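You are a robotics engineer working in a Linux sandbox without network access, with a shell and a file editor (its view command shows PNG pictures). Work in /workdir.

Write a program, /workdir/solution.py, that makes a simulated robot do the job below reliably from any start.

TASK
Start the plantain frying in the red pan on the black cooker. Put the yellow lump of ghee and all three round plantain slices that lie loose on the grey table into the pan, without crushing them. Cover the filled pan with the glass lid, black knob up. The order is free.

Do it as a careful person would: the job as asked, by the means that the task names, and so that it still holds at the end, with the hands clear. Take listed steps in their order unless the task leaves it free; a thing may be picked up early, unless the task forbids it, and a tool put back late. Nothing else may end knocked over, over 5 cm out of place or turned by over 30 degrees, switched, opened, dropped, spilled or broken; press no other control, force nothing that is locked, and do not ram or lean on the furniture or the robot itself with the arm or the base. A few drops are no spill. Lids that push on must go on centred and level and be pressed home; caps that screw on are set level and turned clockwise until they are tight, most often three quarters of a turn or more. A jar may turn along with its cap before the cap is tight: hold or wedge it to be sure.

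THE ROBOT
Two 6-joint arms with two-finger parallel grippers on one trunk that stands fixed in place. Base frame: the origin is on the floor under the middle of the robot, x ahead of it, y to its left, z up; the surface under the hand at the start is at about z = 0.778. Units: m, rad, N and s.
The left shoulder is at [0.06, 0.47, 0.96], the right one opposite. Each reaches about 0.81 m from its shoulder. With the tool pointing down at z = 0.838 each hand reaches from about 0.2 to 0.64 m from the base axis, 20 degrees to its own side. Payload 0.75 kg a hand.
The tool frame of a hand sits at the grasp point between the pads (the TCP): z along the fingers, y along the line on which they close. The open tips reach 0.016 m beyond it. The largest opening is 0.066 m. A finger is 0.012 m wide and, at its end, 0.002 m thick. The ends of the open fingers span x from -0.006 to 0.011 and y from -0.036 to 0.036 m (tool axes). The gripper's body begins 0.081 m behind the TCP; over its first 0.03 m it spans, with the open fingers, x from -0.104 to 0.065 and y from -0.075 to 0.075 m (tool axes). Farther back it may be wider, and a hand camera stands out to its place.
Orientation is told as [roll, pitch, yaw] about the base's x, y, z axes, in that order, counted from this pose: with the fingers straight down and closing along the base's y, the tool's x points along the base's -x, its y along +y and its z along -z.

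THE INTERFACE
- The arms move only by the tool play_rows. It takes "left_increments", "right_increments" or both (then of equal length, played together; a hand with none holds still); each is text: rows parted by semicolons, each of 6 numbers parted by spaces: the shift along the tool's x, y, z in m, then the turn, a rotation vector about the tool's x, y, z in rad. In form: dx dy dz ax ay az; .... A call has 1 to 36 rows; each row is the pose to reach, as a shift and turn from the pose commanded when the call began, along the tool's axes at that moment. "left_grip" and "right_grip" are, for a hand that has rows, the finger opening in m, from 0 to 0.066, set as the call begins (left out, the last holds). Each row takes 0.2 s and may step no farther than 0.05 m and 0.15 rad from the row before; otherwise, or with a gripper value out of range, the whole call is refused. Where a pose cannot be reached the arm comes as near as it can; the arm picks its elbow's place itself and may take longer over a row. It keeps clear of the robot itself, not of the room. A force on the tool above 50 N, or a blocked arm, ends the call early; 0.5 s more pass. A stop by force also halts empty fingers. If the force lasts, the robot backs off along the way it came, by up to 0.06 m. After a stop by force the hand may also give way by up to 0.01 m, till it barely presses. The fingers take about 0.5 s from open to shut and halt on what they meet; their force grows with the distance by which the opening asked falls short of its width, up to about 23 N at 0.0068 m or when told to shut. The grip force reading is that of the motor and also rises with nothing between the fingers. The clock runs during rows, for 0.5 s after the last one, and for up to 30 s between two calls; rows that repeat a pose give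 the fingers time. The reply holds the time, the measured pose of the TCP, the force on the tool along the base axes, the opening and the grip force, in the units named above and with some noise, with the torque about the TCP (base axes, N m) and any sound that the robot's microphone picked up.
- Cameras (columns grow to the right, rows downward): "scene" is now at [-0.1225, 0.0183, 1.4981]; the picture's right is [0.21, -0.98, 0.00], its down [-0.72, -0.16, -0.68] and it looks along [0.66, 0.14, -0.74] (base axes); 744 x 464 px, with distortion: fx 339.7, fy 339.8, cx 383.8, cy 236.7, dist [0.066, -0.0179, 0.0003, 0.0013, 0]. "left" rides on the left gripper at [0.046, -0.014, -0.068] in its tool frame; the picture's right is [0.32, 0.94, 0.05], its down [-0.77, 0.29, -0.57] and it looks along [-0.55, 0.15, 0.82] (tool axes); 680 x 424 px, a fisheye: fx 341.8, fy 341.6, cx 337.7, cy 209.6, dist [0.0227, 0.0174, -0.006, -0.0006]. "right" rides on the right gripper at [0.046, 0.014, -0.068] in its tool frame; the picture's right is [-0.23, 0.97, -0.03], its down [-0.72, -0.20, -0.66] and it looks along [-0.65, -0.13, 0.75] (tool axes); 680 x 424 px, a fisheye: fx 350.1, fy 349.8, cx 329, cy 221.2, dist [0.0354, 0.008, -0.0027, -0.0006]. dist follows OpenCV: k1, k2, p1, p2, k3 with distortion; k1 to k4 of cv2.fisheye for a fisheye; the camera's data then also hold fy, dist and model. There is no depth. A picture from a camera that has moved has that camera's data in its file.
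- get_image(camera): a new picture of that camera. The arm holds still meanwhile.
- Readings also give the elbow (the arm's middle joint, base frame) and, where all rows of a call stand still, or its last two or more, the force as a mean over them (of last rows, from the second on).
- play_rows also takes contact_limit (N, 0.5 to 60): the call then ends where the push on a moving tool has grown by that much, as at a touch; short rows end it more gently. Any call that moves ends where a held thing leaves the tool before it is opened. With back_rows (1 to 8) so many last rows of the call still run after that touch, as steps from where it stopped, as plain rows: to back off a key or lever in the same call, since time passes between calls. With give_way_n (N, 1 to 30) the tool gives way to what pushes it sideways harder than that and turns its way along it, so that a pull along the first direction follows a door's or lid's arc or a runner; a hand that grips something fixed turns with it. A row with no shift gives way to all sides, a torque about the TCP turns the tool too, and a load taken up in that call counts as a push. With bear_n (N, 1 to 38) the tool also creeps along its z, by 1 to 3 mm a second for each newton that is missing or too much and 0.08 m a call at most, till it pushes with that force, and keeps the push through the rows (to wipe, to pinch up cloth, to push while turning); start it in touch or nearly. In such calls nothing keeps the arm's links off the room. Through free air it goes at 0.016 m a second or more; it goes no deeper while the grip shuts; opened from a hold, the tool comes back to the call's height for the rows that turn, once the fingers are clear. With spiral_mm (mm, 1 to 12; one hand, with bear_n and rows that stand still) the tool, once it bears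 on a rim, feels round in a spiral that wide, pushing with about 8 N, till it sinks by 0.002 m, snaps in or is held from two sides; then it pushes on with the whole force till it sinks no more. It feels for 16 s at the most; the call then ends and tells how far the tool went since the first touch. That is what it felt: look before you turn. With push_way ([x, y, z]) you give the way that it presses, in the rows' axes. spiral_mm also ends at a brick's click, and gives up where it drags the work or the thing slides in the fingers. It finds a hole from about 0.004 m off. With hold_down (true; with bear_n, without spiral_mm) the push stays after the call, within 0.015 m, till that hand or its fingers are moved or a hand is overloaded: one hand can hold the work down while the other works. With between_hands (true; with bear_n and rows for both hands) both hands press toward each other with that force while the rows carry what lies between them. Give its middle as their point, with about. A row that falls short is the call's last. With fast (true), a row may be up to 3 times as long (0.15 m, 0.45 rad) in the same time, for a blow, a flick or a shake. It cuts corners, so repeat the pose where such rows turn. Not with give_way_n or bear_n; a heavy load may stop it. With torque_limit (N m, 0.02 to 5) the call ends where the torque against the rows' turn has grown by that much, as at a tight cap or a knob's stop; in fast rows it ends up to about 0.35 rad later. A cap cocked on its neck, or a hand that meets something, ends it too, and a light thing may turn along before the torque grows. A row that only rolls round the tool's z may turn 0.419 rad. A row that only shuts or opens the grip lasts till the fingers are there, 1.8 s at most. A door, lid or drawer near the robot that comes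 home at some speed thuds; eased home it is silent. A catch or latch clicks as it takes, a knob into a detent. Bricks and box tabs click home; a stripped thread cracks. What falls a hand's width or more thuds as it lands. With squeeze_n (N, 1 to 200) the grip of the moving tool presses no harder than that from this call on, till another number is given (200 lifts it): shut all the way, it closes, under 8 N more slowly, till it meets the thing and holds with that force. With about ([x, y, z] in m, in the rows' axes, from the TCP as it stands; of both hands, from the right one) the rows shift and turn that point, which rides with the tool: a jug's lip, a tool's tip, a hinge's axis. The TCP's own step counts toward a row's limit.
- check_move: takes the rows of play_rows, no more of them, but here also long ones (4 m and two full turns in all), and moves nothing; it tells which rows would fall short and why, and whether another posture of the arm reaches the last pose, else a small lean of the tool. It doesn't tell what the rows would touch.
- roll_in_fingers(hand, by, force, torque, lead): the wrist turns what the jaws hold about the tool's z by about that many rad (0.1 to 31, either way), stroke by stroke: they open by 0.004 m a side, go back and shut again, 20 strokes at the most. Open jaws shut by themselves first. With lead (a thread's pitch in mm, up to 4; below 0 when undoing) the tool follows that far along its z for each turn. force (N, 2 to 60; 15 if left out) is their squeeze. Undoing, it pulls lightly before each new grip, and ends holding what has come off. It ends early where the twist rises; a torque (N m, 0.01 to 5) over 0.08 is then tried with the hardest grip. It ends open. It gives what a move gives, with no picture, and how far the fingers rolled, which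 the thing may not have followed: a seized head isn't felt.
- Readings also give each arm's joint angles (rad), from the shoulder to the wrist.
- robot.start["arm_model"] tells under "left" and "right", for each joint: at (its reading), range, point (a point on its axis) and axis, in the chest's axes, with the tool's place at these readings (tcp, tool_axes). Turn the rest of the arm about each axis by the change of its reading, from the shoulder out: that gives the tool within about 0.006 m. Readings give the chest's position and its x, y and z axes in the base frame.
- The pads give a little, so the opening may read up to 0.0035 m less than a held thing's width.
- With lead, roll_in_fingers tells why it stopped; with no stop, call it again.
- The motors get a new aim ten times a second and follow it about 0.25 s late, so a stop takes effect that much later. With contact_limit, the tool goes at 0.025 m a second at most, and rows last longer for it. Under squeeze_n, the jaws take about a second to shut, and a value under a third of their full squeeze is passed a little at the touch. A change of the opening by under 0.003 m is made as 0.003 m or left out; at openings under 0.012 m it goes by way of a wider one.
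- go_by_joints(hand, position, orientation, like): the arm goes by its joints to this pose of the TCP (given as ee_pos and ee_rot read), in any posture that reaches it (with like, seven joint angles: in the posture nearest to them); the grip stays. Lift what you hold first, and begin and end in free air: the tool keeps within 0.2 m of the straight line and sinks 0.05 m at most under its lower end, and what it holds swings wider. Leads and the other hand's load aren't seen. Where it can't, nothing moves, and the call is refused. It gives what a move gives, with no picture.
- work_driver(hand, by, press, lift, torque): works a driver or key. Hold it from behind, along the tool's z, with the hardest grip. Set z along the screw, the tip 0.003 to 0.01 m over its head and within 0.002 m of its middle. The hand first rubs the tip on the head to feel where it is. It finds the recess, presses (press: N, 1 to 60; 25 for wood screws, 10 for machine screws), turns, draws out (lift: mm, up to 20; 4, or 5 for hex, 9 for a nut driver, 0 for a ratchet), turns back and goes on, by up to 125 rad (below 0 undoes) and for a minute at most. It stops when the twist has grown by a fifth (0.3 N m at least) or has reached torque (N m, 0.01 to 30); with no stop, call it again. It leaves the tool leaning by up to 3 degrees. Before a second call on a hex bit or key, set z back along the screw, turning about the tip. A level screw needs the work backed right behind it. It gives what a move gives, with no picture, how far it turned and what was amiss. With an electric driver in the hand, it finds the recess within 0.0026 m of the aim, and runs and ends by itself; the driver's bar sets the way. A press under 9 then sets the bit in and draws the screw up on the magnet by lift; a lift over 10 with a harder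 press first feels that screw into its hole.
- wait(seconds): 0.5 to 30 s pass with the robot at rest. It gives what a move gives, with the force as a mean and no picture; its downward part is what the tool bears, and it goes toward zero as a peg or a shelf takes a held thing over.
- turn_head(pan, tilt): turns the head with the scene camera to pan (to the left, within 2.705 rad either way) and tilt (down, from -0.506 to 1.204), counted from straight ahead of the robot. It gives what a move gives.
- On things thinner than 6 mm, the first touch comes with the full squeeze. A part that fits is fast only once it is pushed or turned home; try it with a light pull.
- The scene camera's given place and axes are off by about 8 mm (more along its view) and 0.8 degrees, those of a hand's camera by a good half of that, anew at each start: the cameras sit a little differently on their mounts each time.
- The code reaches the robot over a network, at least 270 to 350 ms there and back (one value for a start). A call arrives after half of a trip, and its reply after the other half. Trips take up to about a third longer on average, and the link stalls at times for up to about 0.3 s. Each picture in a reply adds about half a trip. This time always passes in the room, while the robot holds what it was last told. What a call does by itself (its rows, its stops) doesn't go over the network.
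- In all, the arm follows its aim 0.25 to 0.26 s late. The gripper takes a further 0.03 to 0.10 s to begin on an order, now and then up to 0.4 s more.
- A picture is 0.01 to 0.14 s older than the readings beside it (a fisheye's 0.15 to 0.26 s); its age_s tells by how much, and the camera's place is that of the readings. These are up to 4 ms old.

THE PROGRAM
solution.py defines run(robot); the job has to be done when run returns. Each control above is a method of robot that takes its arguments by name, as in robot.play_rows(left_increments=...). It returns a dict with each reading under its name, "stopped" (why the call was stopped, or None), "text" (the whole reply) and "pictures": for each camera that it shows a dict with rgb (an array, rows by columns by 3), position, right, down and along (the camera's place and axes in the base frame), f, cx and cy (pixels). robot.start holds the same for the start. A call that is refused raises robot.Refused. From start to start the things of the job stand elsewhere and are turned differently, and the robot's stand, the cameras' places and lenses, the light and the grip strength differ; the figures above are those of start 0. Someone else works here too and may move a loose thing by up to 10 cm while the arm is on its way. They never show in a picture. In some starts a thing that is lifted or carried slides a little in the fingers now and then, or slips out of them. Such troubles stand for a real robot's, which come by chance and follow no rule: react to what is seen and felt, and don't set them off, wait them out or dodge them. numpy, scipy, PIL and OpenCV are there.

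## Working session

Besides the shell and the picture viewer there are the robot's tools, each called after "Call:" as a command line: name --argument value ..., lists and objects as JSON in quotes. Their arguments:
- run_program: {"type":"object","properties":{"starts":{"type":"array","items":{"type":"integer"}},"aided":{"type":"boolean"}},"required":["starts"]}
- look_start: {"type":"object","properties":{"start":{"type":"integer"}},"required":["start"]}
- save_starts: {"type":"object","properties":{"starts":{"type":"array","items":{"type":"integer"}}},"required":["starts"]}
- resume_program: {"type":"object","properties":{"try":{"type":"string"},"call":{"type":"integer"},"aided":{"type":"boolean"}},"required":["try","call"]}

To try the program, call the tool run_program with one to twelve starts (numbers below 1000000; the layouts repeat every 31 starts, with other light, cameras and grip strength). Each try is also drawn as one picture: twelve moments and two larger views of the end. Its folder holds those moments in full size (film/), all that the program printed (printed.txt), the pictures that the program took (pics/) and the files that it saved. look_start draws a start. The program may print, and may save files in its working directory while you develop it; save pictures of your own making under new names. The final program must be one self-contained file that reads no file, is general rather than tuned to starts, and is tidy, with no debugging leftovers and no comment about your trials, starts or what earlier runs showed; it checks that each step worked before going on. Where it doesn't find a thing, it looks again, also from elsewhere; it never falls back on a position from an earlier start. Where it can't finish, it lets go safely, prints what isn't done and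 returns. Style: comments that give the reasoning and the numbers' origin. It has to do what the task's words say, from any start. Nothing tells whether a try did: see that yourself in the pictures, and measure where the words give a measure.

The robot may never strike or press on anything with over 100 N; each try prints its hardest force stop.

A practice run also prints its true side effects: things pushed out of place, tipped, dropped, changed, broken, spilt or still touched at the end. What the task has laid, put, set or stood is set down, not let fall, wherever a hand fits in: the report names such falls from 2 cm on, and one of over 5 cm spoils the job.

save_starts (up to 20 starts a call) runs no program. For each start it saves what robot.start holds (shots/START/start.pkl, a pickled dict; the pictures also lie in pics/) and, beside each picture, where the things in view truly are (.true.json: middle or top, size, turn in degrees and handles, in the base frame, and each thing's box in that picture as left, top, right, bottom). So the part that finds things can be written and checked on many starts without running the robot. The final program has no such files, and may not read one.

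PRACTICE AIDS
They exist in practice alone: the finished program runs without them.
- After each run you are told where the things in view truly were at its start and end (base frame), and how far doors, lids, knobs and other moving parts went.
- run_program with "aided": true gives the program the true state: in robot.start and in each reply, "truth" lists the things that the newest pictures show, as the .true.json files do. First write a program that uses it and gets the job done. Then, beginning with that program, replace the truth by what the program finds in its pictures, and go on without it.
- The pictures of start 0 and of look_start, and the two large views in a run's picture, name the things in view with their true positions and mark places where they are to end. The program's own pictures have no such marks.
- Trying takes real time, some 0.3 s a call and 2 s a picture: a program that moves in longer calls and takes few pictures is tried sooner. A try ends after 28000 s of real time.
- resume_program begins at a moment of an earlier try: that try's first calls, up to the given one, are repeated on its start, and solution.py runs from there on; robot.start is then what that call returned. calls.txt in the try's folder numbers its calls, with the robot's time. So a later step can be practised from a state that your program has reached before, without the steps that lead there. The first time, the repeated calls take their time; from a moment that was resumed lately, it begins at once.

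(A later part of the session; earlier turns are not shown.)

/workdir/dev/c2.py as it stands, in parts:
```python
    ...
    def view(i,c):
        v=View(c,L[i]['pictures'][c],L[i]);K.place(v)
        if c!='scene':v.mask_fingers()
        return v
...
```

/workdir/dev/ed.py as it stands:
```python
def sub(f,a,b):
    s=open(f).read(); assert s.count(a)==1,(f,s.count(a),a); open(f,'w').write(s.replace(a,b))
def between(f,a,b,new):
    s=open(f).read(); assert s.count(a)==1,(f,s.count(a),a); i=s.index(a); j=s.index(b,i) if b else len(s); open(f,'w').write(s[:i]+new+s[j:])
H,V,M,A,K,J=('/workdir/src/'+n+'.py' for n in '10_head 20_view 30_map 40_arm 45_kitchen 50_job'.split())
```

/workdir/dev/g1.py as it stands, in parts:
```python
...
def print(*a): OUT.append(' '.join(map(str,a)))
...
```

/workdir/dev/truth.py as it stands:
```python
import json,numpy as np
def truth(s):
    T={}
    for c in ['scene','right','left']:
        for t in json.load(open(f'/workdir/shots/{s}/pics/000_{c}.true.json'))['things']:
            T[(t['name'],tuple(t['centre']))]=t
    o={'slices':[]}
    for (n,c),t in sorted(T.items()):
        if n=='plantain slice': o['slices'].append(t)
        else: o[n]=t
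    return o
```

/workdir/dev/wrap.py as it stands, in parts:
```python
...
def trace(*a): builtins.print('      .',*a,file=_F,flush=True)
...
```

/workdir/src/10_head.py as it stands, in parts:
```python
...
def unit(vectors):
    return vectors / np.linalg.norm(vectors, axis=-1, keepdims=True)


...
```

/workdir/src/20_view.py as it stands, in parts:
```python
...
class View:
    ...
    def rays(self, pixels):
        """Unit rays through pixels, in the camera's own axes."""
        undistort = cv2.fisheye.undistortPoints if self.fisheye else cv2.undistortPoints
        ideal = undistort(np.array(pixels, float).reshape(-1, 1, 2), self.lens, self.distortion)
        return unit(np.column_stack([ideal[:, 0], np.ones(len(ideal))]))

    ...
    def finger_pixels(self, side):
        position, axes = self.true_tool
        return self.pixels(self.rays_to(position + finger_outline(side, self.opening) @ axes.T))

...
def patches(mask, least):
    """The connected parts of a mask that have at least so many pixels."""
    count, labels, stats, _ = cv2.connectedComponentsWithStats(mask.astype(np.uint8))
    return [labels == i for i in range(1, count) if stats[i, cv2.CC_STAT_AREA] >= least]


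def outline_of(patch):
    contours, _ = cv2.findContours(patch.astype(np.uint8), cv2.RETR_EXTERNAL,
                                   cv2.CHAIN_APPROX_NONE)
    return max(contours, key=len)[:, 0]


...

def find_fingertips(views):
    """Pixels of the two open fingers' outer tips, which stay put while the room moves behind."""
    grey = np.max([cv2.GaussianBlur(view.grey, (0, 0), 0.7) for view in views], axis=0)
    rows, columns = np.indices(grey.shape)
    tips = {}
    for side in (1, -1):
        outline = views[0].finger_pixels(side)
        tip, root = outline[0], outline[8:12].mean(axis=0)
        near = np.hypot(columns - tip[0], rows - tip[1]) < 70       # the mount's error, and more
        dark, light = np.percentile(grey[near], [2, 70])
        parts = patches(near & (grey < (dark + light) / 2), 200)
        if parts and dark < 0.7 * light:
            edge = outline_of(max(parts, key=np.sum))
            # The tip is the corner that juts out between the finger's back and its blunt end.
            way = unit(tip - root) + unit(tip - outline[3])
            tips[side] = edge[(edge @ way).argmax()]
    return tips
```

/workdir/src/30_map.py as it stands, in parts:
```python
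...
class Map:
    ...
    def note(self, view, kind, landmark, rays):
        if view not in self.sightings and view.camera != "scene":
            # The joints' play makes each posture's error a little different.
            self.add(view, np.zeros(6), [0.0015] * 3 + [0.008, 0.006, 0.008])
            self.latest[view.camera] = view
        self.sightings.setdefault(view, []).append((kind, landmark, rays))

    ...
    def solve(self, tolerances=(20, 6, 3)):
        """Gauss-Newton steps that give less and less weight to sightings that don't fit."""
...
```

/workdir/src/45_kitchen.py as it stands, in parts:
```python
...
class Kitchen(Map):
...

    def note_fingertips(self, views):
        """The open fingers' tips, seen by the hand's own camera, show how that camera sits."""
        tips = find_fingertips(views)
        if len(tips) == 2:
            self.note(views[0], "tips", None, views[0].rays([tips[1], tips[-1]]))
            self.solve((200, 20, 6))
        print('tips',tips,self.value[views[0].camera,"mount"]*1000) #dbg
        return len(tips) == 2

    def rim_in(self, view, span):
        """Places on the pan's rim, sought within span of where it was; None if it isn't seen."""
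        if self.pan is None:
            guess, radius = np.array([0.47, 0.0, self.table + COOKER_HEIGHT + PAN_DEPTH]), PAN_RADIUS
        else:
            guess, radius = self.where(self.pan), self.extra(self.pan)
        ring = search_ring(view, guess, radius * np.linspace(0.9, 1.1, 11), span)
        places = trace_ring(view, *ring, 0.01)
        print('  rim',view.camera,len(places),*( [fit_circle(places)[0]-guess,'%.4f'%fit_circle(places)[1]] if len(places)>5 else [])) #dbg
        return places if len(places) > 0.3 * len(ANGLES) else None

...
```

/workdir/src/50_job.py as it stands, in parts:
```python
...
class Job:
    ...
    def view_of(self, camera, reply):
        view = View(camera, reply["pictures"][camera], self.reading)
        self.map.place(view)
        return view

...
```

View /workdir/dev/m1.png

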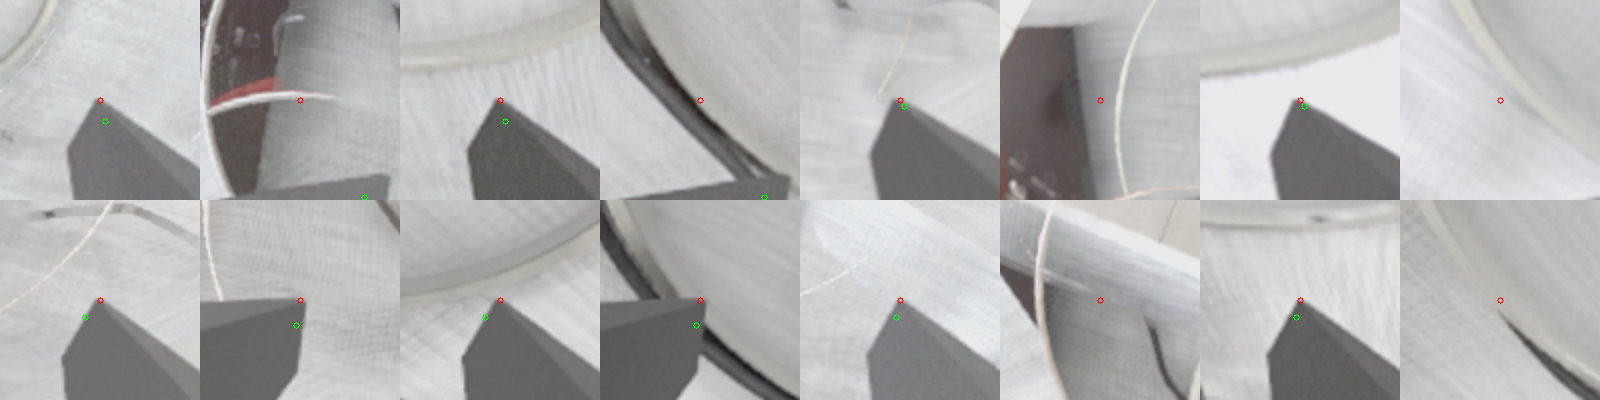

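```bash
cd /workdir/dev; python - <<'EOF'
from ed import *
between(V,'def find_fingertips',None,'''def find_fingertip(view, side):
    """Pixel of an open finger's outer tip; None unless it stands out against a light ground."""
    grey = cv2.GaussianBlur(view.grey, (0, 0), 0.7)
    rows, columns = np.indices(grey.shape)

    def disc(centre, radius):
        return np.hypot(columns - centre[0], rows - centre[1]) < radius

    outline = view.finger_pixels(side)
    guess, root = outline[0], outline[8:12].mean(axis=0)
    near = disc(guess, 65)                      # the mount's error is up to 45 pixels
    dark = grey < np.percentile(grey[near], [5, 70]).mean()
    parts = patches(near & dark, 200)
    if not parts:
        return None
    edge = outline_of(max(parts, key=np.sum))
    # The tip is the corner that juts out between the finger's back and its blunt end.
    way = unit(unit(guess - root) + unit(guess - outline[3]))
    tip = edge[(edge @ way).argmax()]
    wedge = all(0.12 < dark[disc(tip, radius)].mean() < 0.36 for radius in (12, 25))
    clear = not dark[disc(tip + 14 * way, 10)].any()
    return tip if wedge and clear and np.linalg.norm(tip - guess) < 45 else None


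''')
between(K,'    def note_fingertips','    def rim_in','''    def note_fingertips(self, view):
        """The open fingers' tips, seen by the hand's own camera, show how that camera sits.
        They stay put in its pictures, so one sighting holds the median of all."""
        tips = self.tips[view.camera]
        for side, found in tips.items():
            tip = find_fingertip(view, side)
            found += [] if tip is None else [tip]
        if all(tips.values()):
            for other, sightings in self.sightings.items():
                if other.camera == view.camera:
                    sightings[:] = [sighting for sighting in sightings if sighting[0] != "tips"]
            self.note(view, "tips", None, view.rays([np.median(tips[side], 0) for side in (1, -1)]))
            self.solve((200, 20))
        print('tips',{s:(len(t),np.median(t,0) if t else 0) for s,t in tips.items()},self.value[view.camera,"mount"]*1000) #dbg

''')
EOF
cat > h6.py <<'EOF'
from g1 import *
import re
for d in sorted(glob.glob('/workdir/runs/01[45]_*')):
    L=pickle.load(open(f'{d}/log.pkl','rb'));job=Job(types.SimpleNamespace(start=L[0][2]));o=d[-11:]
    old=[re.findall(r'array\(\[ *(\d+), *(\d+)\]',l) for l in open(d+'/trace.txt') if l.startswith('tips')]
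    old=[np.array(x,int) for x in old if len(x)==2]
    for hi,hand in enumerate(('right','left')):
        F={1:[],-1:[]};n=0
        for name,k,r in L:
            if name!='get_image': job.reading=r
            if name in('start','get_image') and hand in r['pictures'] and job.reading[hand+'_gripper_width']>.0645 and n<8:
                v=job.view_of(hand,r);n+=1
                for s in F:
                    t=find_fingertip(v,s)
                    if t is not None: F[s].append([*t,n])
        for i,s in enumerate(F):
            if not F[s]: o+=' NONE';continue
            a=np.array(F[s]);m=np.median(a[:,:2],0);o+=' | %s%-8s max %2.0f old %2.0f'%(hand[0],''.join(map(str,a[:,2])),np.linalg.norm(a[:,:2]-m,axis=1).max(),np.linalg.norm(old[hi][i]-m))
    builtins.print(o)
EOF
python h6.py
```

```text
/014_start0 | r4678     max  2 old 86 | r12458    max  2 old  1 | l145      max  1 old  0 | l245      max  1 old  2
/014_start1 | r2468     max  2 old  0 | r1456     max  1 old  1 | l45       max  1 old  2 NONE
014_start14 NONE | r12458    max  0 old  0 | l35678    max  2 old  3 | l568      max 30 old  0
014_start16 | r2678     max  1 old  0 | r1256     max  1 old  1 | l45       max  0 old  1 | l5        max  0 old 71
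/014_start2 | r2678     max  1 old  0 | r12457    max  1 old  0 | l1245     max 50 old  0 | l25       max  1 old  1
/014_start4 | r24678    max  1 old  0 | r124578   max 23 old  1 | l45       max  1 old  2 | l2        max  0 old  0
/014_start5 | r4678     max  0 old 84 | r14578    max  2 old  3 | l5        max  0 old  0 | l345      max  3 old  2
/014_start6 | r678      max  1 old  0 | r12457    max  1 old  0 | l14578    max  1 old  1 | l45678    max 40 old 12
/015_start1 | r2468     max  1 old  1 | r14568    max  1 old  1 | l45       max  1 old  2 NONE
015_start14 NONE | r1245     max  0 old  0 | l35       max  0 old  0 | l5        max  0 old  0
015_start16 | r267      max  1 old  0 | r1256     max  1 old  1 | l45       max  0 old  1 | l58       max  0 old 70
015_start21 | r678      max  1 old  0 | r147      max  0 old  0 | l1234578  max  2 old  0 | l7        max  0 old 26
015_start23 | r678      max 15 old 43 | r124578   max  3 old  0 | l5        max  0 old  1 | l23       max 16 old 16
015_start28 | r4678     max  3 old  0 | r1245678  max 30 old  0 | l4578     max  0 old  0 | l358      max 11 old 83
/015_start3 | r23678    max 40 old  0 | r14568    max  1 old  0 | l2345     max  0 old  0 NONE
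/015_start4 | r24678    max  3 old  0 | r12478    max 25 old  1 | l4        max  0 old  0 | l2        max  0 old  0
/015_start6 | r4678     max 15 old  0 | r123457   max  1 old  0 | l145      max  2 old  0 | l45       max  1 old  1
/015_start8 | r2678     max  2 old  2 | r1578     max 38 old  0 | l45       max  0 old  0 NONE
```

```bash
cd /workdir/dev; python - <<'EOF'
from ed import *
sub(V,'''def find_fingertip(view, side):
    """Pixel of an open finger's outer tip; None unless it stands out against a light ground."""
    grey = cv2.GaussianBlur(view.grey, (0, 0), 0.7)
''','''def find_fingertip(view, grey, side):
    """Pixel of an open finger's outer tip; None unless it stands out against a light ground."""
''')
sub(V,'''    return tip if wedge''','''    print('  ft',*[round(float(dark[disc(tip, r)].mean()),2) for r in (12, 25)],int(clear),*(tip-guess).round()) #dbg
    return tip if wedge''')
sub('h6.py','F={1:[],-1:[]};n=0','F={1:[],-1:[]};n=0;g=0')
sub('h6.py','v=job.view_of(hand,r);n+=1','v=job.view_of(hand,r);n+=1;g=np.maximum(g,cv2.GaussianBlur(v.grey,(0,0),.7))')
sub('h6.py','find_fingertip(v,s)','find_fingertip(v,g,s)')
sub('h6.py',"            if not F[s]: o+=","            o+=' |'+OUT[i-2][4:].replace('.0 ',' ').replace('0.','.')\n            if not F[s]: o+=")
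sub('h6.py',"o+=' | %s%-8s max %2.0f old %2.0f'","o+=' %s%s m%.0f o%.0f'")
EOF
python h6.py
```

```text
/014_start0 | .28 .24 1 -19 3.0 r678 m0 o86 | .3 .27 1 8 -2.0 r12345678 m1 o0 | .31 .28 1 5 -2.0 l12345 m0 o0 | .32 .27 1 15 -2.0 l2345 m2 o1
/014_start1 | .28 .24 1 -16 -1.0 r2345678 m1 o0 | .3 .26 1 -4 -2.0 r12345678 m1 o1 | .32 .28 1 -1 -16.0 l2345 m1 o0 | .28 .25 1 4 -15.0 l45 m0 o0
014_start14 | .28 .24 1 -14 -1.0 r45678 m0 o67 | .36 .29 1 5 -2.0 r12345 m1 o0 | .3 .27 1 10 -1.0 l2345678 m2 o2 | .33 .27 1 0 -4.0 l2345678 m1 o0
014_start16 | .3 .25 1 6 -11.0 r2345678 m1 o0 | .31 .28 1 -3 -8.0 r12345678 m2 o1 | .34 .29 1 2 -.0 l2345 m0 o0 | .31 .25 1 8 -3.0 l45 m0 o71
/014_start2 | .26 .23 1 -14 22.0 r2345678 m2 o1 | .3 .27 1 9 14.0 r12345678 m0 o0 | .29 .26 1 10 9.0 l12345 m4 o2 | .32 .26 1 10 7.0 l2345 m1 o1
/014_start4 | .26 .22 1 -20 7.0 r2345678 m2 o1 | .31 .28 1 -5 3.0 r12345678 m1 o0 | .32 .28 1 8 -11.0 l2345 m0 o0 | .31 .26 1 5 -15.0 l2345 m0 o0
/014_start5 | .3 .25 1 -11 8.0 r45678 m1 o84 | .31 .27 1 12 1.0 r12345678 m3 o3 | .33 .28 1 -11 .0 l2345 m0 o0 | .29 .25 1 23 8.0 l45 m0 o2
/014_start6 | .28 .24 1 -21 -19.0 r2345678 m0 o1 | .36 .3 1 -12 -16.0 r1234567 m2 o0 | .32 .28 1 -0 -6.0 l12345678 m0 o0 | .32 .27 1 -0 -8.0 l45678 m1 o12
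/015_start1 | .28 .24 1 -18 -2.0 r2345678 m1 o1 | .3 .26 1 -4 -4.0 r12345678 m1 o1 | .32 .28 1 -0 -14.0 l2345 m1 o0 | .28 .25 1 4 -14.0 l45 m0 o0
015_start14 | .28 .24 1 -12 3.0 r45678 m0 o67 | .36 .29 1 3 2.0 r12345 m0 o0 | .29 .26 1 10 -2.0 l2345 m3 o0 | .33 .27 1 -2 -6.0 l2345 m0 o0
015_start16 | .3 .26 1 5 -12.0 r2345678 m1 o0 | .31 .28 1 -3 -9.0 r12345678 m1 o1 | .34 .29 1 3 1.0 l2345678 m1 o1 | .29 .25 1 10 -.0 l45678 m3 o70
015_start21 | .27 .23 1 -9 14.0 r345678 m0 o0 | .32 .27 1 -11 14.0 r12345678 m1 o0 | .31 .27 1 4 -11.0 l12345678 m2 o0 | .3 .26 1 2 -13.0 l45678 m1 o26
015_start23 | .32 .26 1 -5 1.0 r45678 m2 o42 | .29 .26 1 -0 9.0 r12345678 m3 o0 | .31 .27 1 -1 -7.0 l2345 m3 o0 | .29 .25 1 -2 -7.0 l2345 m1 o0
015_start28 | .27 .24 1 -15 -7.0 r2345678 m0 o0 | .29 .26 1 7 -9.0 r12345678 m2 o0 | .34 .29 1 -3 -6.0 l2345678 m0 o0 | .28 .24 1 22 -3.0 l45678 m1 o86
/015_start3 | .28 .24 1 -7 -13.0 r2345678 m4 o0 | .35 .29 1 -18 -8.0 r12345678 m1 o0 | .33 .28 1 -2 -11.0 l2345 m0 o0 | .28 .24 1 12 -11.0 l5 m0 o56
/015_start4 | .31 .24 1 -21 -.0 r2345678 m3 o0 | .32 .28 1 -6 -2.0 r12345678 m1 o1 | .33 .28 1 7 -1.0 l2345 m0 o0 | .3 .26 1 3 -14.0 l2345 m0 o0
/015_start6 | .3 .24 1 -18 -14.0 r2345678 m1 o1 | .31 .27 1 -7 -13.0 r12345678 m2 o0 | .32 .28 1 2 -4.0 l12345 m0 o0 | .3 .26 1 2 -6.0 l45 m0 o1
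/015_start8 | .31 .26 1 19 1.0 r2345678 m4 o2 | .34 .28 1 15 -1.0 r12345678 m2 o0 | .3 .26 1 -10 -6.0 l2345 m0 o0 | .29 .24 1 14 -1.0 l45 m0 o64
```

```bash
cd /workdir && ls src dev && wc -l src/*.py
```

```text
dev:
a1.py
a2.py
a3.py
a4.py
a5.py
b1.py
b2.py
b3.py
b4.py
base0.py
build.sh
c1.py
c2.py
c3.py
e1.py
e2.py
ed.py
f1.py
f2.py
f3.py
f4.py
g1.py
g2.py
g3.py
geo.py
gr.sh
h1.py
h2.py
h3.py
h4.py
h5.py
h6.py
ld.sh
lidonly.py
m1.png
m2.png
mont.py
obs.pkl
pics.py
replay.py
src_014
tab.py
tab2.py
tab3.py
tr.sh
truth.py
wrap.py

src:
10_head.py
20_view.py
30_map.py
40_arm.py
45_kitchen.py
50_job.py
   96 src/10_head.py
  315 src/20_view.py
  140 src/30_map.py
  202 src/40_arm.py
  229 src/45_kitchen.py
  524 src/50_job.py
 1506 total
```

```bash
cd /workdir && cat src/1*.py src/2*.py
```

```text
"""Put the ghee and the plantain slices into the pan and cover it with the lid.

The right hand moves the food, the left hand the lid. The arms' readings are some degrees
off, so all pictures go into one least-squares map that holds the things' places together
with the cameras' errors. Each thing is looked at again just before it is touched, and each
step is checked in a picture afterwards. Units: m, rad and N, in the base frame.
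"""
import itertools

import cv2
import numpy as np
from scipy import ndimage
from scipy.spatial.transform import Rotation

UP = np.array([0.0, 0.0, 1.0])
DOWN = np.diag([-1.0, 1.0, -1.0])       # the tool's axes at roll = pitch = yaw = 0

# Usual sizes of the things. They only start the search; the map measures them anew.
TABLE_Z = 0.778
COOKER_HEIGHT = 0.06
COOKER_SIZE = np.array([0.31, 0.38])
PAN_DEPTH = 0.065
PAN_RADIUS = 0.118                      # inner edge of the steel rim
LID_RADIUS = 0.119                      # middle of the lid's steel band
LID_RISE = 0.004                        # height of that band over the rim, with the lid seated
KNOB_HEIGHT = 0.055                     # middle of the knob's cap over the lid's foot
KNOB_WIDTH = 0.042
FOOD_MIDDLE = 0.006                     # half the thickness of a slice or of the ghee
FOOD_RADIUS = 0.022
PIECES = 4                              # the ghee and three slices

# The hand, in tool axes.
TIP = np.array([0.003, 0.0, 0.016])     # midway between the fingers' ends
TIP_HALF_WIDTH = 0.005
OPEN = 0.066


class Trouble(Exception):
    """A step could not be done."""


# ---------------------------------------------------------------- geometry

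def unit(vectors):
    return vectors / np.linalg.norm(vectors, axis=-1, keepdims=True)


def turn(vector):
    """Rotation matrix of a rotation vector."""
    return cv2.Rodrigues(np.asarray(vector, float))[0]


def turn_vector(matrix):
    return Rotation.from_matrix(matrix).as_rotvec()


def heading(angle):
    return np.array([np.cos(angle), np.sin(angle), 0.0])


def flat(vector):
    return np.array([vector[0], vector[1], 0.0])


def apart(a, b):
    """Horizontal distance."""
    return float(np.hypot(a[0] - b[0], a[1] - b[1]))


def on_table(places):
    """Whether places lie in the part of the room where the table is sought."""
    return (places[..., 0] > 0.2) & (places[..., 0] < 1.0) & (abs(places[..., 1]) < 0.7)


def attitude(azimuth, lean, roll=0.0):
    """Tool axes with the fingers leaning from straight down toward the azimuth."""
    angles = np.stack(np.broadcast_arrays(azimuth, np.pi - np.asarray(lean), roll), -1)
    return Rotation.from_euler("ZYZ", angles).as_matrix()


def read_pose(reading, hand):
    axes = Rotation.from_euler("xyz", reading[hand + "_ee_rot"]).as_matrix() @ DOWN
    return np.array(reading[hand + "_ee_pos"], float), axes


def finger_outline(side, opening):
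    """Corners of one finger's cross-sections, from its end to its root."""
    # z, middle in x, half width in x, thickness in y, as the hand's silhouette shows them.
    sections = [(0.016, 0.003, 0.005, 0.002), (-0.014, 0.001, 0.014, 0.016),
                (-0.026, 0.001, 0.019, 0.020), (-0.038, 0.0, 0.023, 0.024),
                (-0.048, 0.0, 0.028, 0.025), (-0.068, 0.0, 0.021, 0.026)]
    return np.array([[x + sign * half, side * (opening / 2 + depth), z]
                     for z, x, half, thickness in sections
                     for sign in (1, -1) for depth in (thickness, 0.0)])


# ---------------------------------------------------------------- pictures

class View:
    """A picture, freed of its colour cast, with its camera's lens and place."""

    def __init__(self, camera, picture, reading):
        self.camera = camera
        self.lens = np.array([[picture["f"], 0, picture["cx"]],
                              [0, picture.get("fy", picture["f"]), picture["cy"]], [0, 0, 1.0]])
        self.distortion = np.array(picture.get("dist", np.zeros(5)), float)
        self.fisheye = picture.get("model") == "fisheye"
        axes = np.column_stack([picture["right"], picture["down"], picture["along"]])
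        self.told = np.array(picture["position"], float), Rotation.from_matrix(axes).as_matrix()
        self.origin, self.axes = self.told      # Map.place corrects these
        if camera != "scene":
            self.tool = read_pose(reading, camera)
            self.opening = reading[camera + "_gripper_width"]

        # The table is grey and makes up most of the light pixels in its direction: scale it to 1.
        rgb = picture["rgb"].astype(np.float32)
        rows, columns = np.mgrid[:rgb.shape[0]:6, :rgb.shape[1]:6].reshape(2, -1)
        places = self.on_level(self.rays(np.column_stack([columns, rows])), TABLE_Z)
        sample = rgb[rows, columns]
        light = sample.min(axis=1) >= 0.5 * np.percentile(sample.min(axis=1), 95)
        table = light & on_table(places)
        self.rgb = rgb / np.median(sample[table if table.sum() > 150 else light], axis=0)
        self.grey = self.rgb.mean(axis=2)
        self.free = np.ones(self.grey.shape, np.float32)    # 0 where a finger hides the room

    def pixels(self, local):
        """Pixels of points given in the camera's own axes."""
        x, y, z = np.moveaxis(local, -1, 0)
        k = self.distortion
        if self.fisheye:
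            r = np.hypot(x, y) + 1e-12
            t = np.minimum(np.arctan2(r, z), 1.5)
            scale = t * np.polyval([k[3], k[2], k[1], k[0], 1], t * t) / r
            u, v = x * scale, y * scale
        else:
            x, y = x / z, y / z
            s = x * x + y * y
            scale = np.polyval([k[4], k[1], k[0], 1], np.minimum(s, 2.5))
            u = x * scale + 2 * k[2] * x * y + k[3] * (s + 2 * x * x)
            v = y * scale + 2 * k[3] * x * y + k[2] * (s + 2 * y * y)
        return np.stack([u, v], -1) * self.lens.diagonal()[:2] + self.lens[:2, 2]

    def rays(self, pixels):
        """Unit rays through pixels, in the camera's own axes."""
        undistort = cv2.fisheye.undistortPoints if self.fisheye else cv2.undistortPoints
        ideal = undistort(np.array(pixels, float).reshape(-1, 1, 2), self.lens, self.distortion)
        return unit(np.column_stack([ideal[:, 0], np.ones(len(ideal))]))

    def rays_to(self, points):
        return unit((np.asarray(points) - self.origin) @ self.axes)

    def on_level(self, rays, z):
        """Where rays meet the level plane at height z."""
        ways = rays @ self.axes.T
        return self.origin + ways * (z - self.origin[2]) / np.minimum(ways[..., 2:], -0.02)

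    def sample(self, image, points):
        """An image's values at a two-dimensional array of places; 0 outside the picture."""
        return cv2.remap(image, self.pixels(self.rays_to(points)).astype(np.float32), None,
                         cv2.INTER_LINEAR)

    def sees(self, points):
        return self.sample(self.free, points) > 0.99

    def finger_pixels(self, side):
        position, axes = self.true_tool
        return self.pixels(self.rays_to(position + finger_outline(side, self.opening) @ axes.T))

    def mask_fingers(self):
        self.free[:] = 1
        for side in (1, -1):
            corners = np.rint(self.finger_pixels(side)).astype(np.int32)
            for i in range(0, len(corners) - 4, 4):
                cv2.fillConvexPoly(self.free, cv2.convexHull(corners[i:i + 8]), 0)
        self.free = cv2.erode(self.free, np.ones((9, 9), np.uint8))


def level_grid(centre, half, step, yaw=0.0):
    """Square grid of places round a centre; sampling a view there gives a plan view."""
    ticks = np.arange(-round(half / step), round(half / step) + 1) * step
    return (centre + ticks[:, None, None] * heading(yaw)
            + ticks[None, :, None] * heading(yaw + np.pi / 2))


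def patches(mask, least):
    """The connected parts of a mask that have at least so many pixels."""
    count, labels, stats, _ = cv2.connectedComponentsWithStats(mask.astype(np.uint8))
    return [labels == i for i in range(1, count) if stats[i, cv2.CC_STAT_AREA] >= least]


def outline_of(patch):
    contours, _ = cv2.findContours(patch.astype(np.uint8), cv2.RETR_EXTERNAL,
                                   cv2.CHAIN_APPROX_NONE)
    return max(contours, key=len)[:, 0]


class Blob:
    """A yellow patch of a picture, measured as a flat thing on the surface behind it."""

    def __init__(self, view, patch, yellow, surface):
        hull = cv2.convexHull(outline_of(patch))
        filled = cv2.fillConvexPoly(np.zeros(patch.shape, np.uint8), hull, 1)
        rays = view.rays(outline_of(filled))
        self.support, level = surface(view, rays.mean(axis=0))
        self.outline = view.on_level(rays, level + FOOD_MIDDLE)
        middle = self.outline.mean(axis=0)
        m = cv2.moments((1000 * (self.outline - middle)[:, :2]).astype(np.float32))
        area = max(m["m00"], 1.0)
        self.centre = middle + np.array([m["m10"], m["m01"], 0.0]) / area / 1000
        spread = np.linalg.eigvalsh([[m["mu20"], m["mu11"]], [m["mu11"], m["mu02"]]]) / area
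        self.short, self.long = 4 * np.sqrt(np.maximum(spread, 0.01)) / 1000    # as an ellipse
        self.ray = view.rays_to(self.centre)
        self.steepness = unit(view.origin - self.centre)[2]
        self.yellow = np.percentile(yellow[patch], 75)
        self.solid = patch.sum() / filled.sum()

        # Loose food has only grey or black round it, unlike a part of a jar or a nut in a bowl.
        around = (self.centre + 1.45 * (self.outline - self.centre))[None]
        self.alone = np.percentile(view.sample(yellow, around), 70) < 0.03 + 0.1 * self.yellow
        # On the table, black right beside it is the cooker or the pan, which may hide a part.
        cut = self.support == "table" and (
            (view.sample(view.grey, around) < 0.3) & view.sees(around)).mean() > 0.12
        grown = cv2.dilate(filled, np.ones((5, 5), np.uint8)) > 0
        self.whole = not cut and view.free[grown].all() and grown[1:-1, 1:-1].sum() == grown.sum()

    def is_lump(self):
        """Whether it has a slice's or the ghee's size and their plump, convex shape."""
        return (self.short > 0.024 and self.long < min(1.9 * self.short, 0.072) and self.solid > 0.8
                and self.alone)


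def yellowness(view):
    """Lack of blue as a share of the brightness: under 0.06 for the table, 0.1 to 0.5 for a
    slice and more for the ghee. Red, green and dark things count as 0."""
    red, green, blue = cv2.split(cv2.GaussianBlur(view.rgb, (0, 0), 1.0))
    bright = (red + green) / 2
    share = (bright - blue) / np.maximum(bright, 0.7)
    return share * ((green > 0.55 * red) & (green < 1.25 * red) & (bright > 0.4))


def find_food(view, surface):
    """Yellow blobs no larger than a lump of food; surface names what a ray meets, and its level."""
    yellow = yellowness(view)
    blobs = []
    for patch in patches(yellow > 0.065, 15):
        # A blurred edge truly lies about where the colour has fallen to half.
        cores = patches(patch & (yellow > 0.45 * np.percentile(yellow[patch], 75)), 15)
        blobs += [Blob(view, core, yellow, surface) for core in cores]
    return [blob for blob in blobs
            if blob.long < 0.1 and blob.short > 0.01 and blob.yellow > 0.085
            and on_table(blob.centre)]


def find_knobs(view, guess, span):
    """Middles and widths of round black blobs of the knob's size with light all round them."""
    step = span / 300
    grid = level_grid(guess, span, step)
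    dark = (view.sample(cv2.GaussianBlur(view.grey, (0, 0), 0.8), grid) < 0.58) & view.sees(grid)
    # A disc of half the knob's width fits neither into the cord nor into the pan's handles.
    disc = cv2.getStructuringElement(cv2.MORPH_ELLIPSE, (int(KNOB_WIDTH / 2 / step) | 1,) * 2)
    knobs = []
    for patch in patches(cv2.morphologyEx(dark.astype(np.uint8), cv2.MORPH_OPEN, disc), disc.size):
        places = grid[patch]
        sight = unit(places.mean(axis=0) - view.origin)
        away = unit(flat(sight))
        across = np.cross(UP, away)
        width, length = np.ptp(places @ across), np.ptp(places @ away)
        # The neck shows on the near side, so go by the far edge. The cap's edge is rounded
        # by 5 mm, which a slanting view draws out.
        far = (places @ away).max() - 0.005 * (1 / -sight[2] - 1)
        centre = ((far - width / 2) * away + ((places @ across).min() + width / 2) * across
                  + guess[2] * UP)
        around = circle(centre, np.array([1.4 * width]))
        seen = view.sees(around)
        if (0.7 < width / KNOB_WIDTH < 1.35 and 0.75 < length / width < 3
                and view.sees(circle(centre, np.array([0.6 * width]))).all()
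                and seen.mean() > 0.4 and (view.sample(view.grey, around)[seen] > 0.6).mean() > 0.7):
            knobs.append((centre, width))
    return knobs


ANGLES = np.linspace(0, 2 * np.pi, 120, endpoint=False)


def circle(centre, radii):
    """Places on level circles, as an array of angles by radii."""
    ways = np.column_stack([np.cos(ANGLES), np.sin(ANGLES), np.zeros_like(ANGLES)])
    return centre + ways[:, None, :] * np.asarray(radii)[..., None]


def brightening(view, lines):
    """On each line of places, where dark turns to light, and whether it does so clearly."""
    values = np.minimum(view.sample(view.grey, lines), 0.9)
    slope = ndimage.gaussian_filter1d(values, 1.5, axis=1, order=1, mode="nearest")
    rows, best = np.arange(len(lines)), slope.argmax(axis=1)
    last = lines.shape[1] - 1
    before = values[rows, np.maximum(best - 8, 0)]
    after = ndimage.maximum_filter1d(values, 9, axis=1)[rows, np.minimum(best + 4, last)]
    clear = ((after - before > 0.13) & (before < 0.55) & (best > 1) & (best < last - 1)
             & view.sees(lines).all(axis=1))
    return lines[rows, best], clear


def search_ring(view, guess, radii, span):
    """Centre and radius of the bright ring round a dark disc that fits the picture best."""
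    step = 0.002
    grid = level_grid(guess, span + max(radii) + 0.01, step)
    plan = np.minimum(view.sample(view.grey, grid), 0.6)
    seen = cv2.erode(view.sees(grid).astype(np.uint8), np.ones((7, 7), np.uint8))
    slopes = [ndimage.gaussian_filter(plan, 1.0, order=order) * seen for order in ((1, 0), (0, 1))]
    strength = np.maximum(np.hypot(*slopes), 0.03)          # every clear edge counts alike
    near = np.linalg.norm(grid - guess, axis=2) <= span
    best = (-1.0, guess, radii[0])
    for radius in radii:
        offsets = level_grid(np.zeros(3), radius + 0.008, step)
        distance = np.linalg.norm(offsets, axis=2) + 1e-9
        band = np.exp(-0.5 * ((distance - radius + step) / step) ** 2)
        score = sum(cv2.filter2D(slopes[i] / strength, -1, band * offsets[..., i] / distance)
                    for i in (0, 1)) / band.sum() * near
        if score.max() > best[0]:
            best = (score.max(), grid.reshape(-1, 3)[score.argmax()], radius)
    return best[1:]


def trace_ring(view, centre, radius, slack):
    """Places on the inner edge of a bright ring that lies within slack of a circle."""
    # Second harmonics allow for the oval that a slightly tilted camera makes of a circle.
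    basis = np.column_stack([np.ones_like(ANGLES), np.cos(ANGLES), np.sin(ANGLES),
                             np.cos(2 * ANGLES), np.sin(2 * ANGLES)])
    shape = np.zeros(5)
    for window in (slack, 0.005):
        offsets = np.arange(-window, window, 0.0005)
        places, clear = brightening(view, circle(centre, radius + (basis @ shape)[:, None] + offsets))
        excess = np.linalg.norm(places - centre, axis=1) - radius
        for scale in np.geomspace(window, 0.001, 8):
            weighted = basis.T * clear / (1 + ((excess - basis @ shape) / scale) ** 2) ** 2
            shape = np.linalg.solve(weighted @ basis + np.diag([0.01, 0.01, 0.01, 0.3, 0.3]),
                                    weighted @ excess)
    return places[clear & (abs(excess - basis @ shape) < 0.0015)]


def fit_circle(places):
    terms = np.column_stack([2 * places[:, :2], np.ones(len(places))])
    x, y, rest = np.linalg.lstsq(terms, (places[:, :2] ** 2).sum(axis=1), rcond=None)[0]
    return np.array([x, y, places[0, 2]]), np.sqrt(rest + x * x + y * y)


def find_band(view, guess, span):
    """Centre of the pan's rim or of the lid's steel band, as a narrow light ring at that level."""
    step = 0.001
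    grid = level_grid(guess, span + LID_RADIUS + 0.02, step)
    # In blue, the pan's red wall is dark too. The top-hat keeps what is under 23 mm wide.
    disc = cv2.getStructuringElement(cv2.MORPH_ELLIPSE, (23, 23))
    narrow = cv2.morphologyEx(view.sample(view.rgb[..., 2].copy(), grid), cv2.MORPH_TOPHAT, disc)
    scores = []
    for radius in LID_RADIUS * np.linspace(0.98, 1.02, 5):
        distance = np.linalg.norm(level_grid(np.zeros(3), radius + 0.01, step), axis=2)
        band = np.exp(-0.5 * ((distance - radius) / 0.003) ** 2)
        scores.append(cv2.filter2D(np.minimum(narrow, 0.6), -1, band / band.sum())
                      * (np.linalg.norm(grid - guess, axis=2) <= span))
    score = max(scores, key=np.max)
    peak = np.maximum(score - 0.95 * score.max(), 1e-12)
    return np.tensordot(peak, grid, 2) / peak.sum()


def trace_edge(view, start, along, outward, length, slack, skew):
    """Places on a straight edge, dark within and light outward, within slack and skew of a line."""
    steps = np.arange(0.0, length, 0.004)
    lines = (start + steps[:, None, None] * along
             + np.arange(-slack, slack, 0.0005)[None, :, None] * outward)
    # Several short windows, so that another edge or a finger nearby doesn't hide this one.
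    found = [brightening(view, lines[:, i:i + 40]) for i in range(0, lines.shape[1] - 39, 20)]
    places = np.concatenate([places[clear] for places, clear in found])
    if len(places):     # print on the cooker is bright too, but only the table stays bright
        beyond = places[:, None] + np.linspace(0.004, 0.014, 6)[:, None] * outward
        places = places[view.sample(view.grey, beyond).min(axis=1) > 0.45]
    _, first = np.unique(np.round(places / 0.001), axis=0, return_index=True)
    places = places[first]
    best = places[:0]
    for slant in np.arange(-skew, skew, 0.008) if len(places) else ():
        offset = (places - start) @ (outward + slant * along)
        agree = abs(offset[:, None] - offset) < 0.0013
        if agree.sum(axis=1).max() > len(best):
            best = places[agree[agree.sum(axis=1).argmax()]]
    return best


def find_fingertip(view, grey, side):
    """Pixel of an open finger's outer tip; None unless it stands out against a light ground."""
    rows, columns = np.indices(grey.shape)

    def disc(centre, radius):
        return np.hypot(columns - centre[0], rows - centre[1]) < radius

    outline = view.finger_pixels(side)
    guess, root = outline[0], outline[8:12].mean(axis=0)
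    near = disc(guess, 65)                      # the mount's error is up to 45 pixels
    dark = grey < np.percentile(grey[near], [5, 70]).mean()
    parts = patches(near & dark, 200)
    if not parts:
        return None
    edge = outline_of(max(parts, key=np.sum))
    # The tip is the corner that juts out between the finger's back and its blunt end.
    way = unit(unit(guess - root) + unit(guess - outline[3]))
    tip = edge[(edge @ way).argmax()]
    wedge = all(0.12 < dark[disc(tip, radius)].mean() < 0.36 for radius in (12, 25))
    clear = not dark[disc(tip + 14 * way, 10)].any()
    print('  ft',*[round(float(dark[disc(tip, r)].mean()),2) for r in (12, 25)],int(clear),*(tip-guess).round()) #dbg
    return tip if wedge and clear and np.linalg.norm(tip - guess) < 45 else None
```

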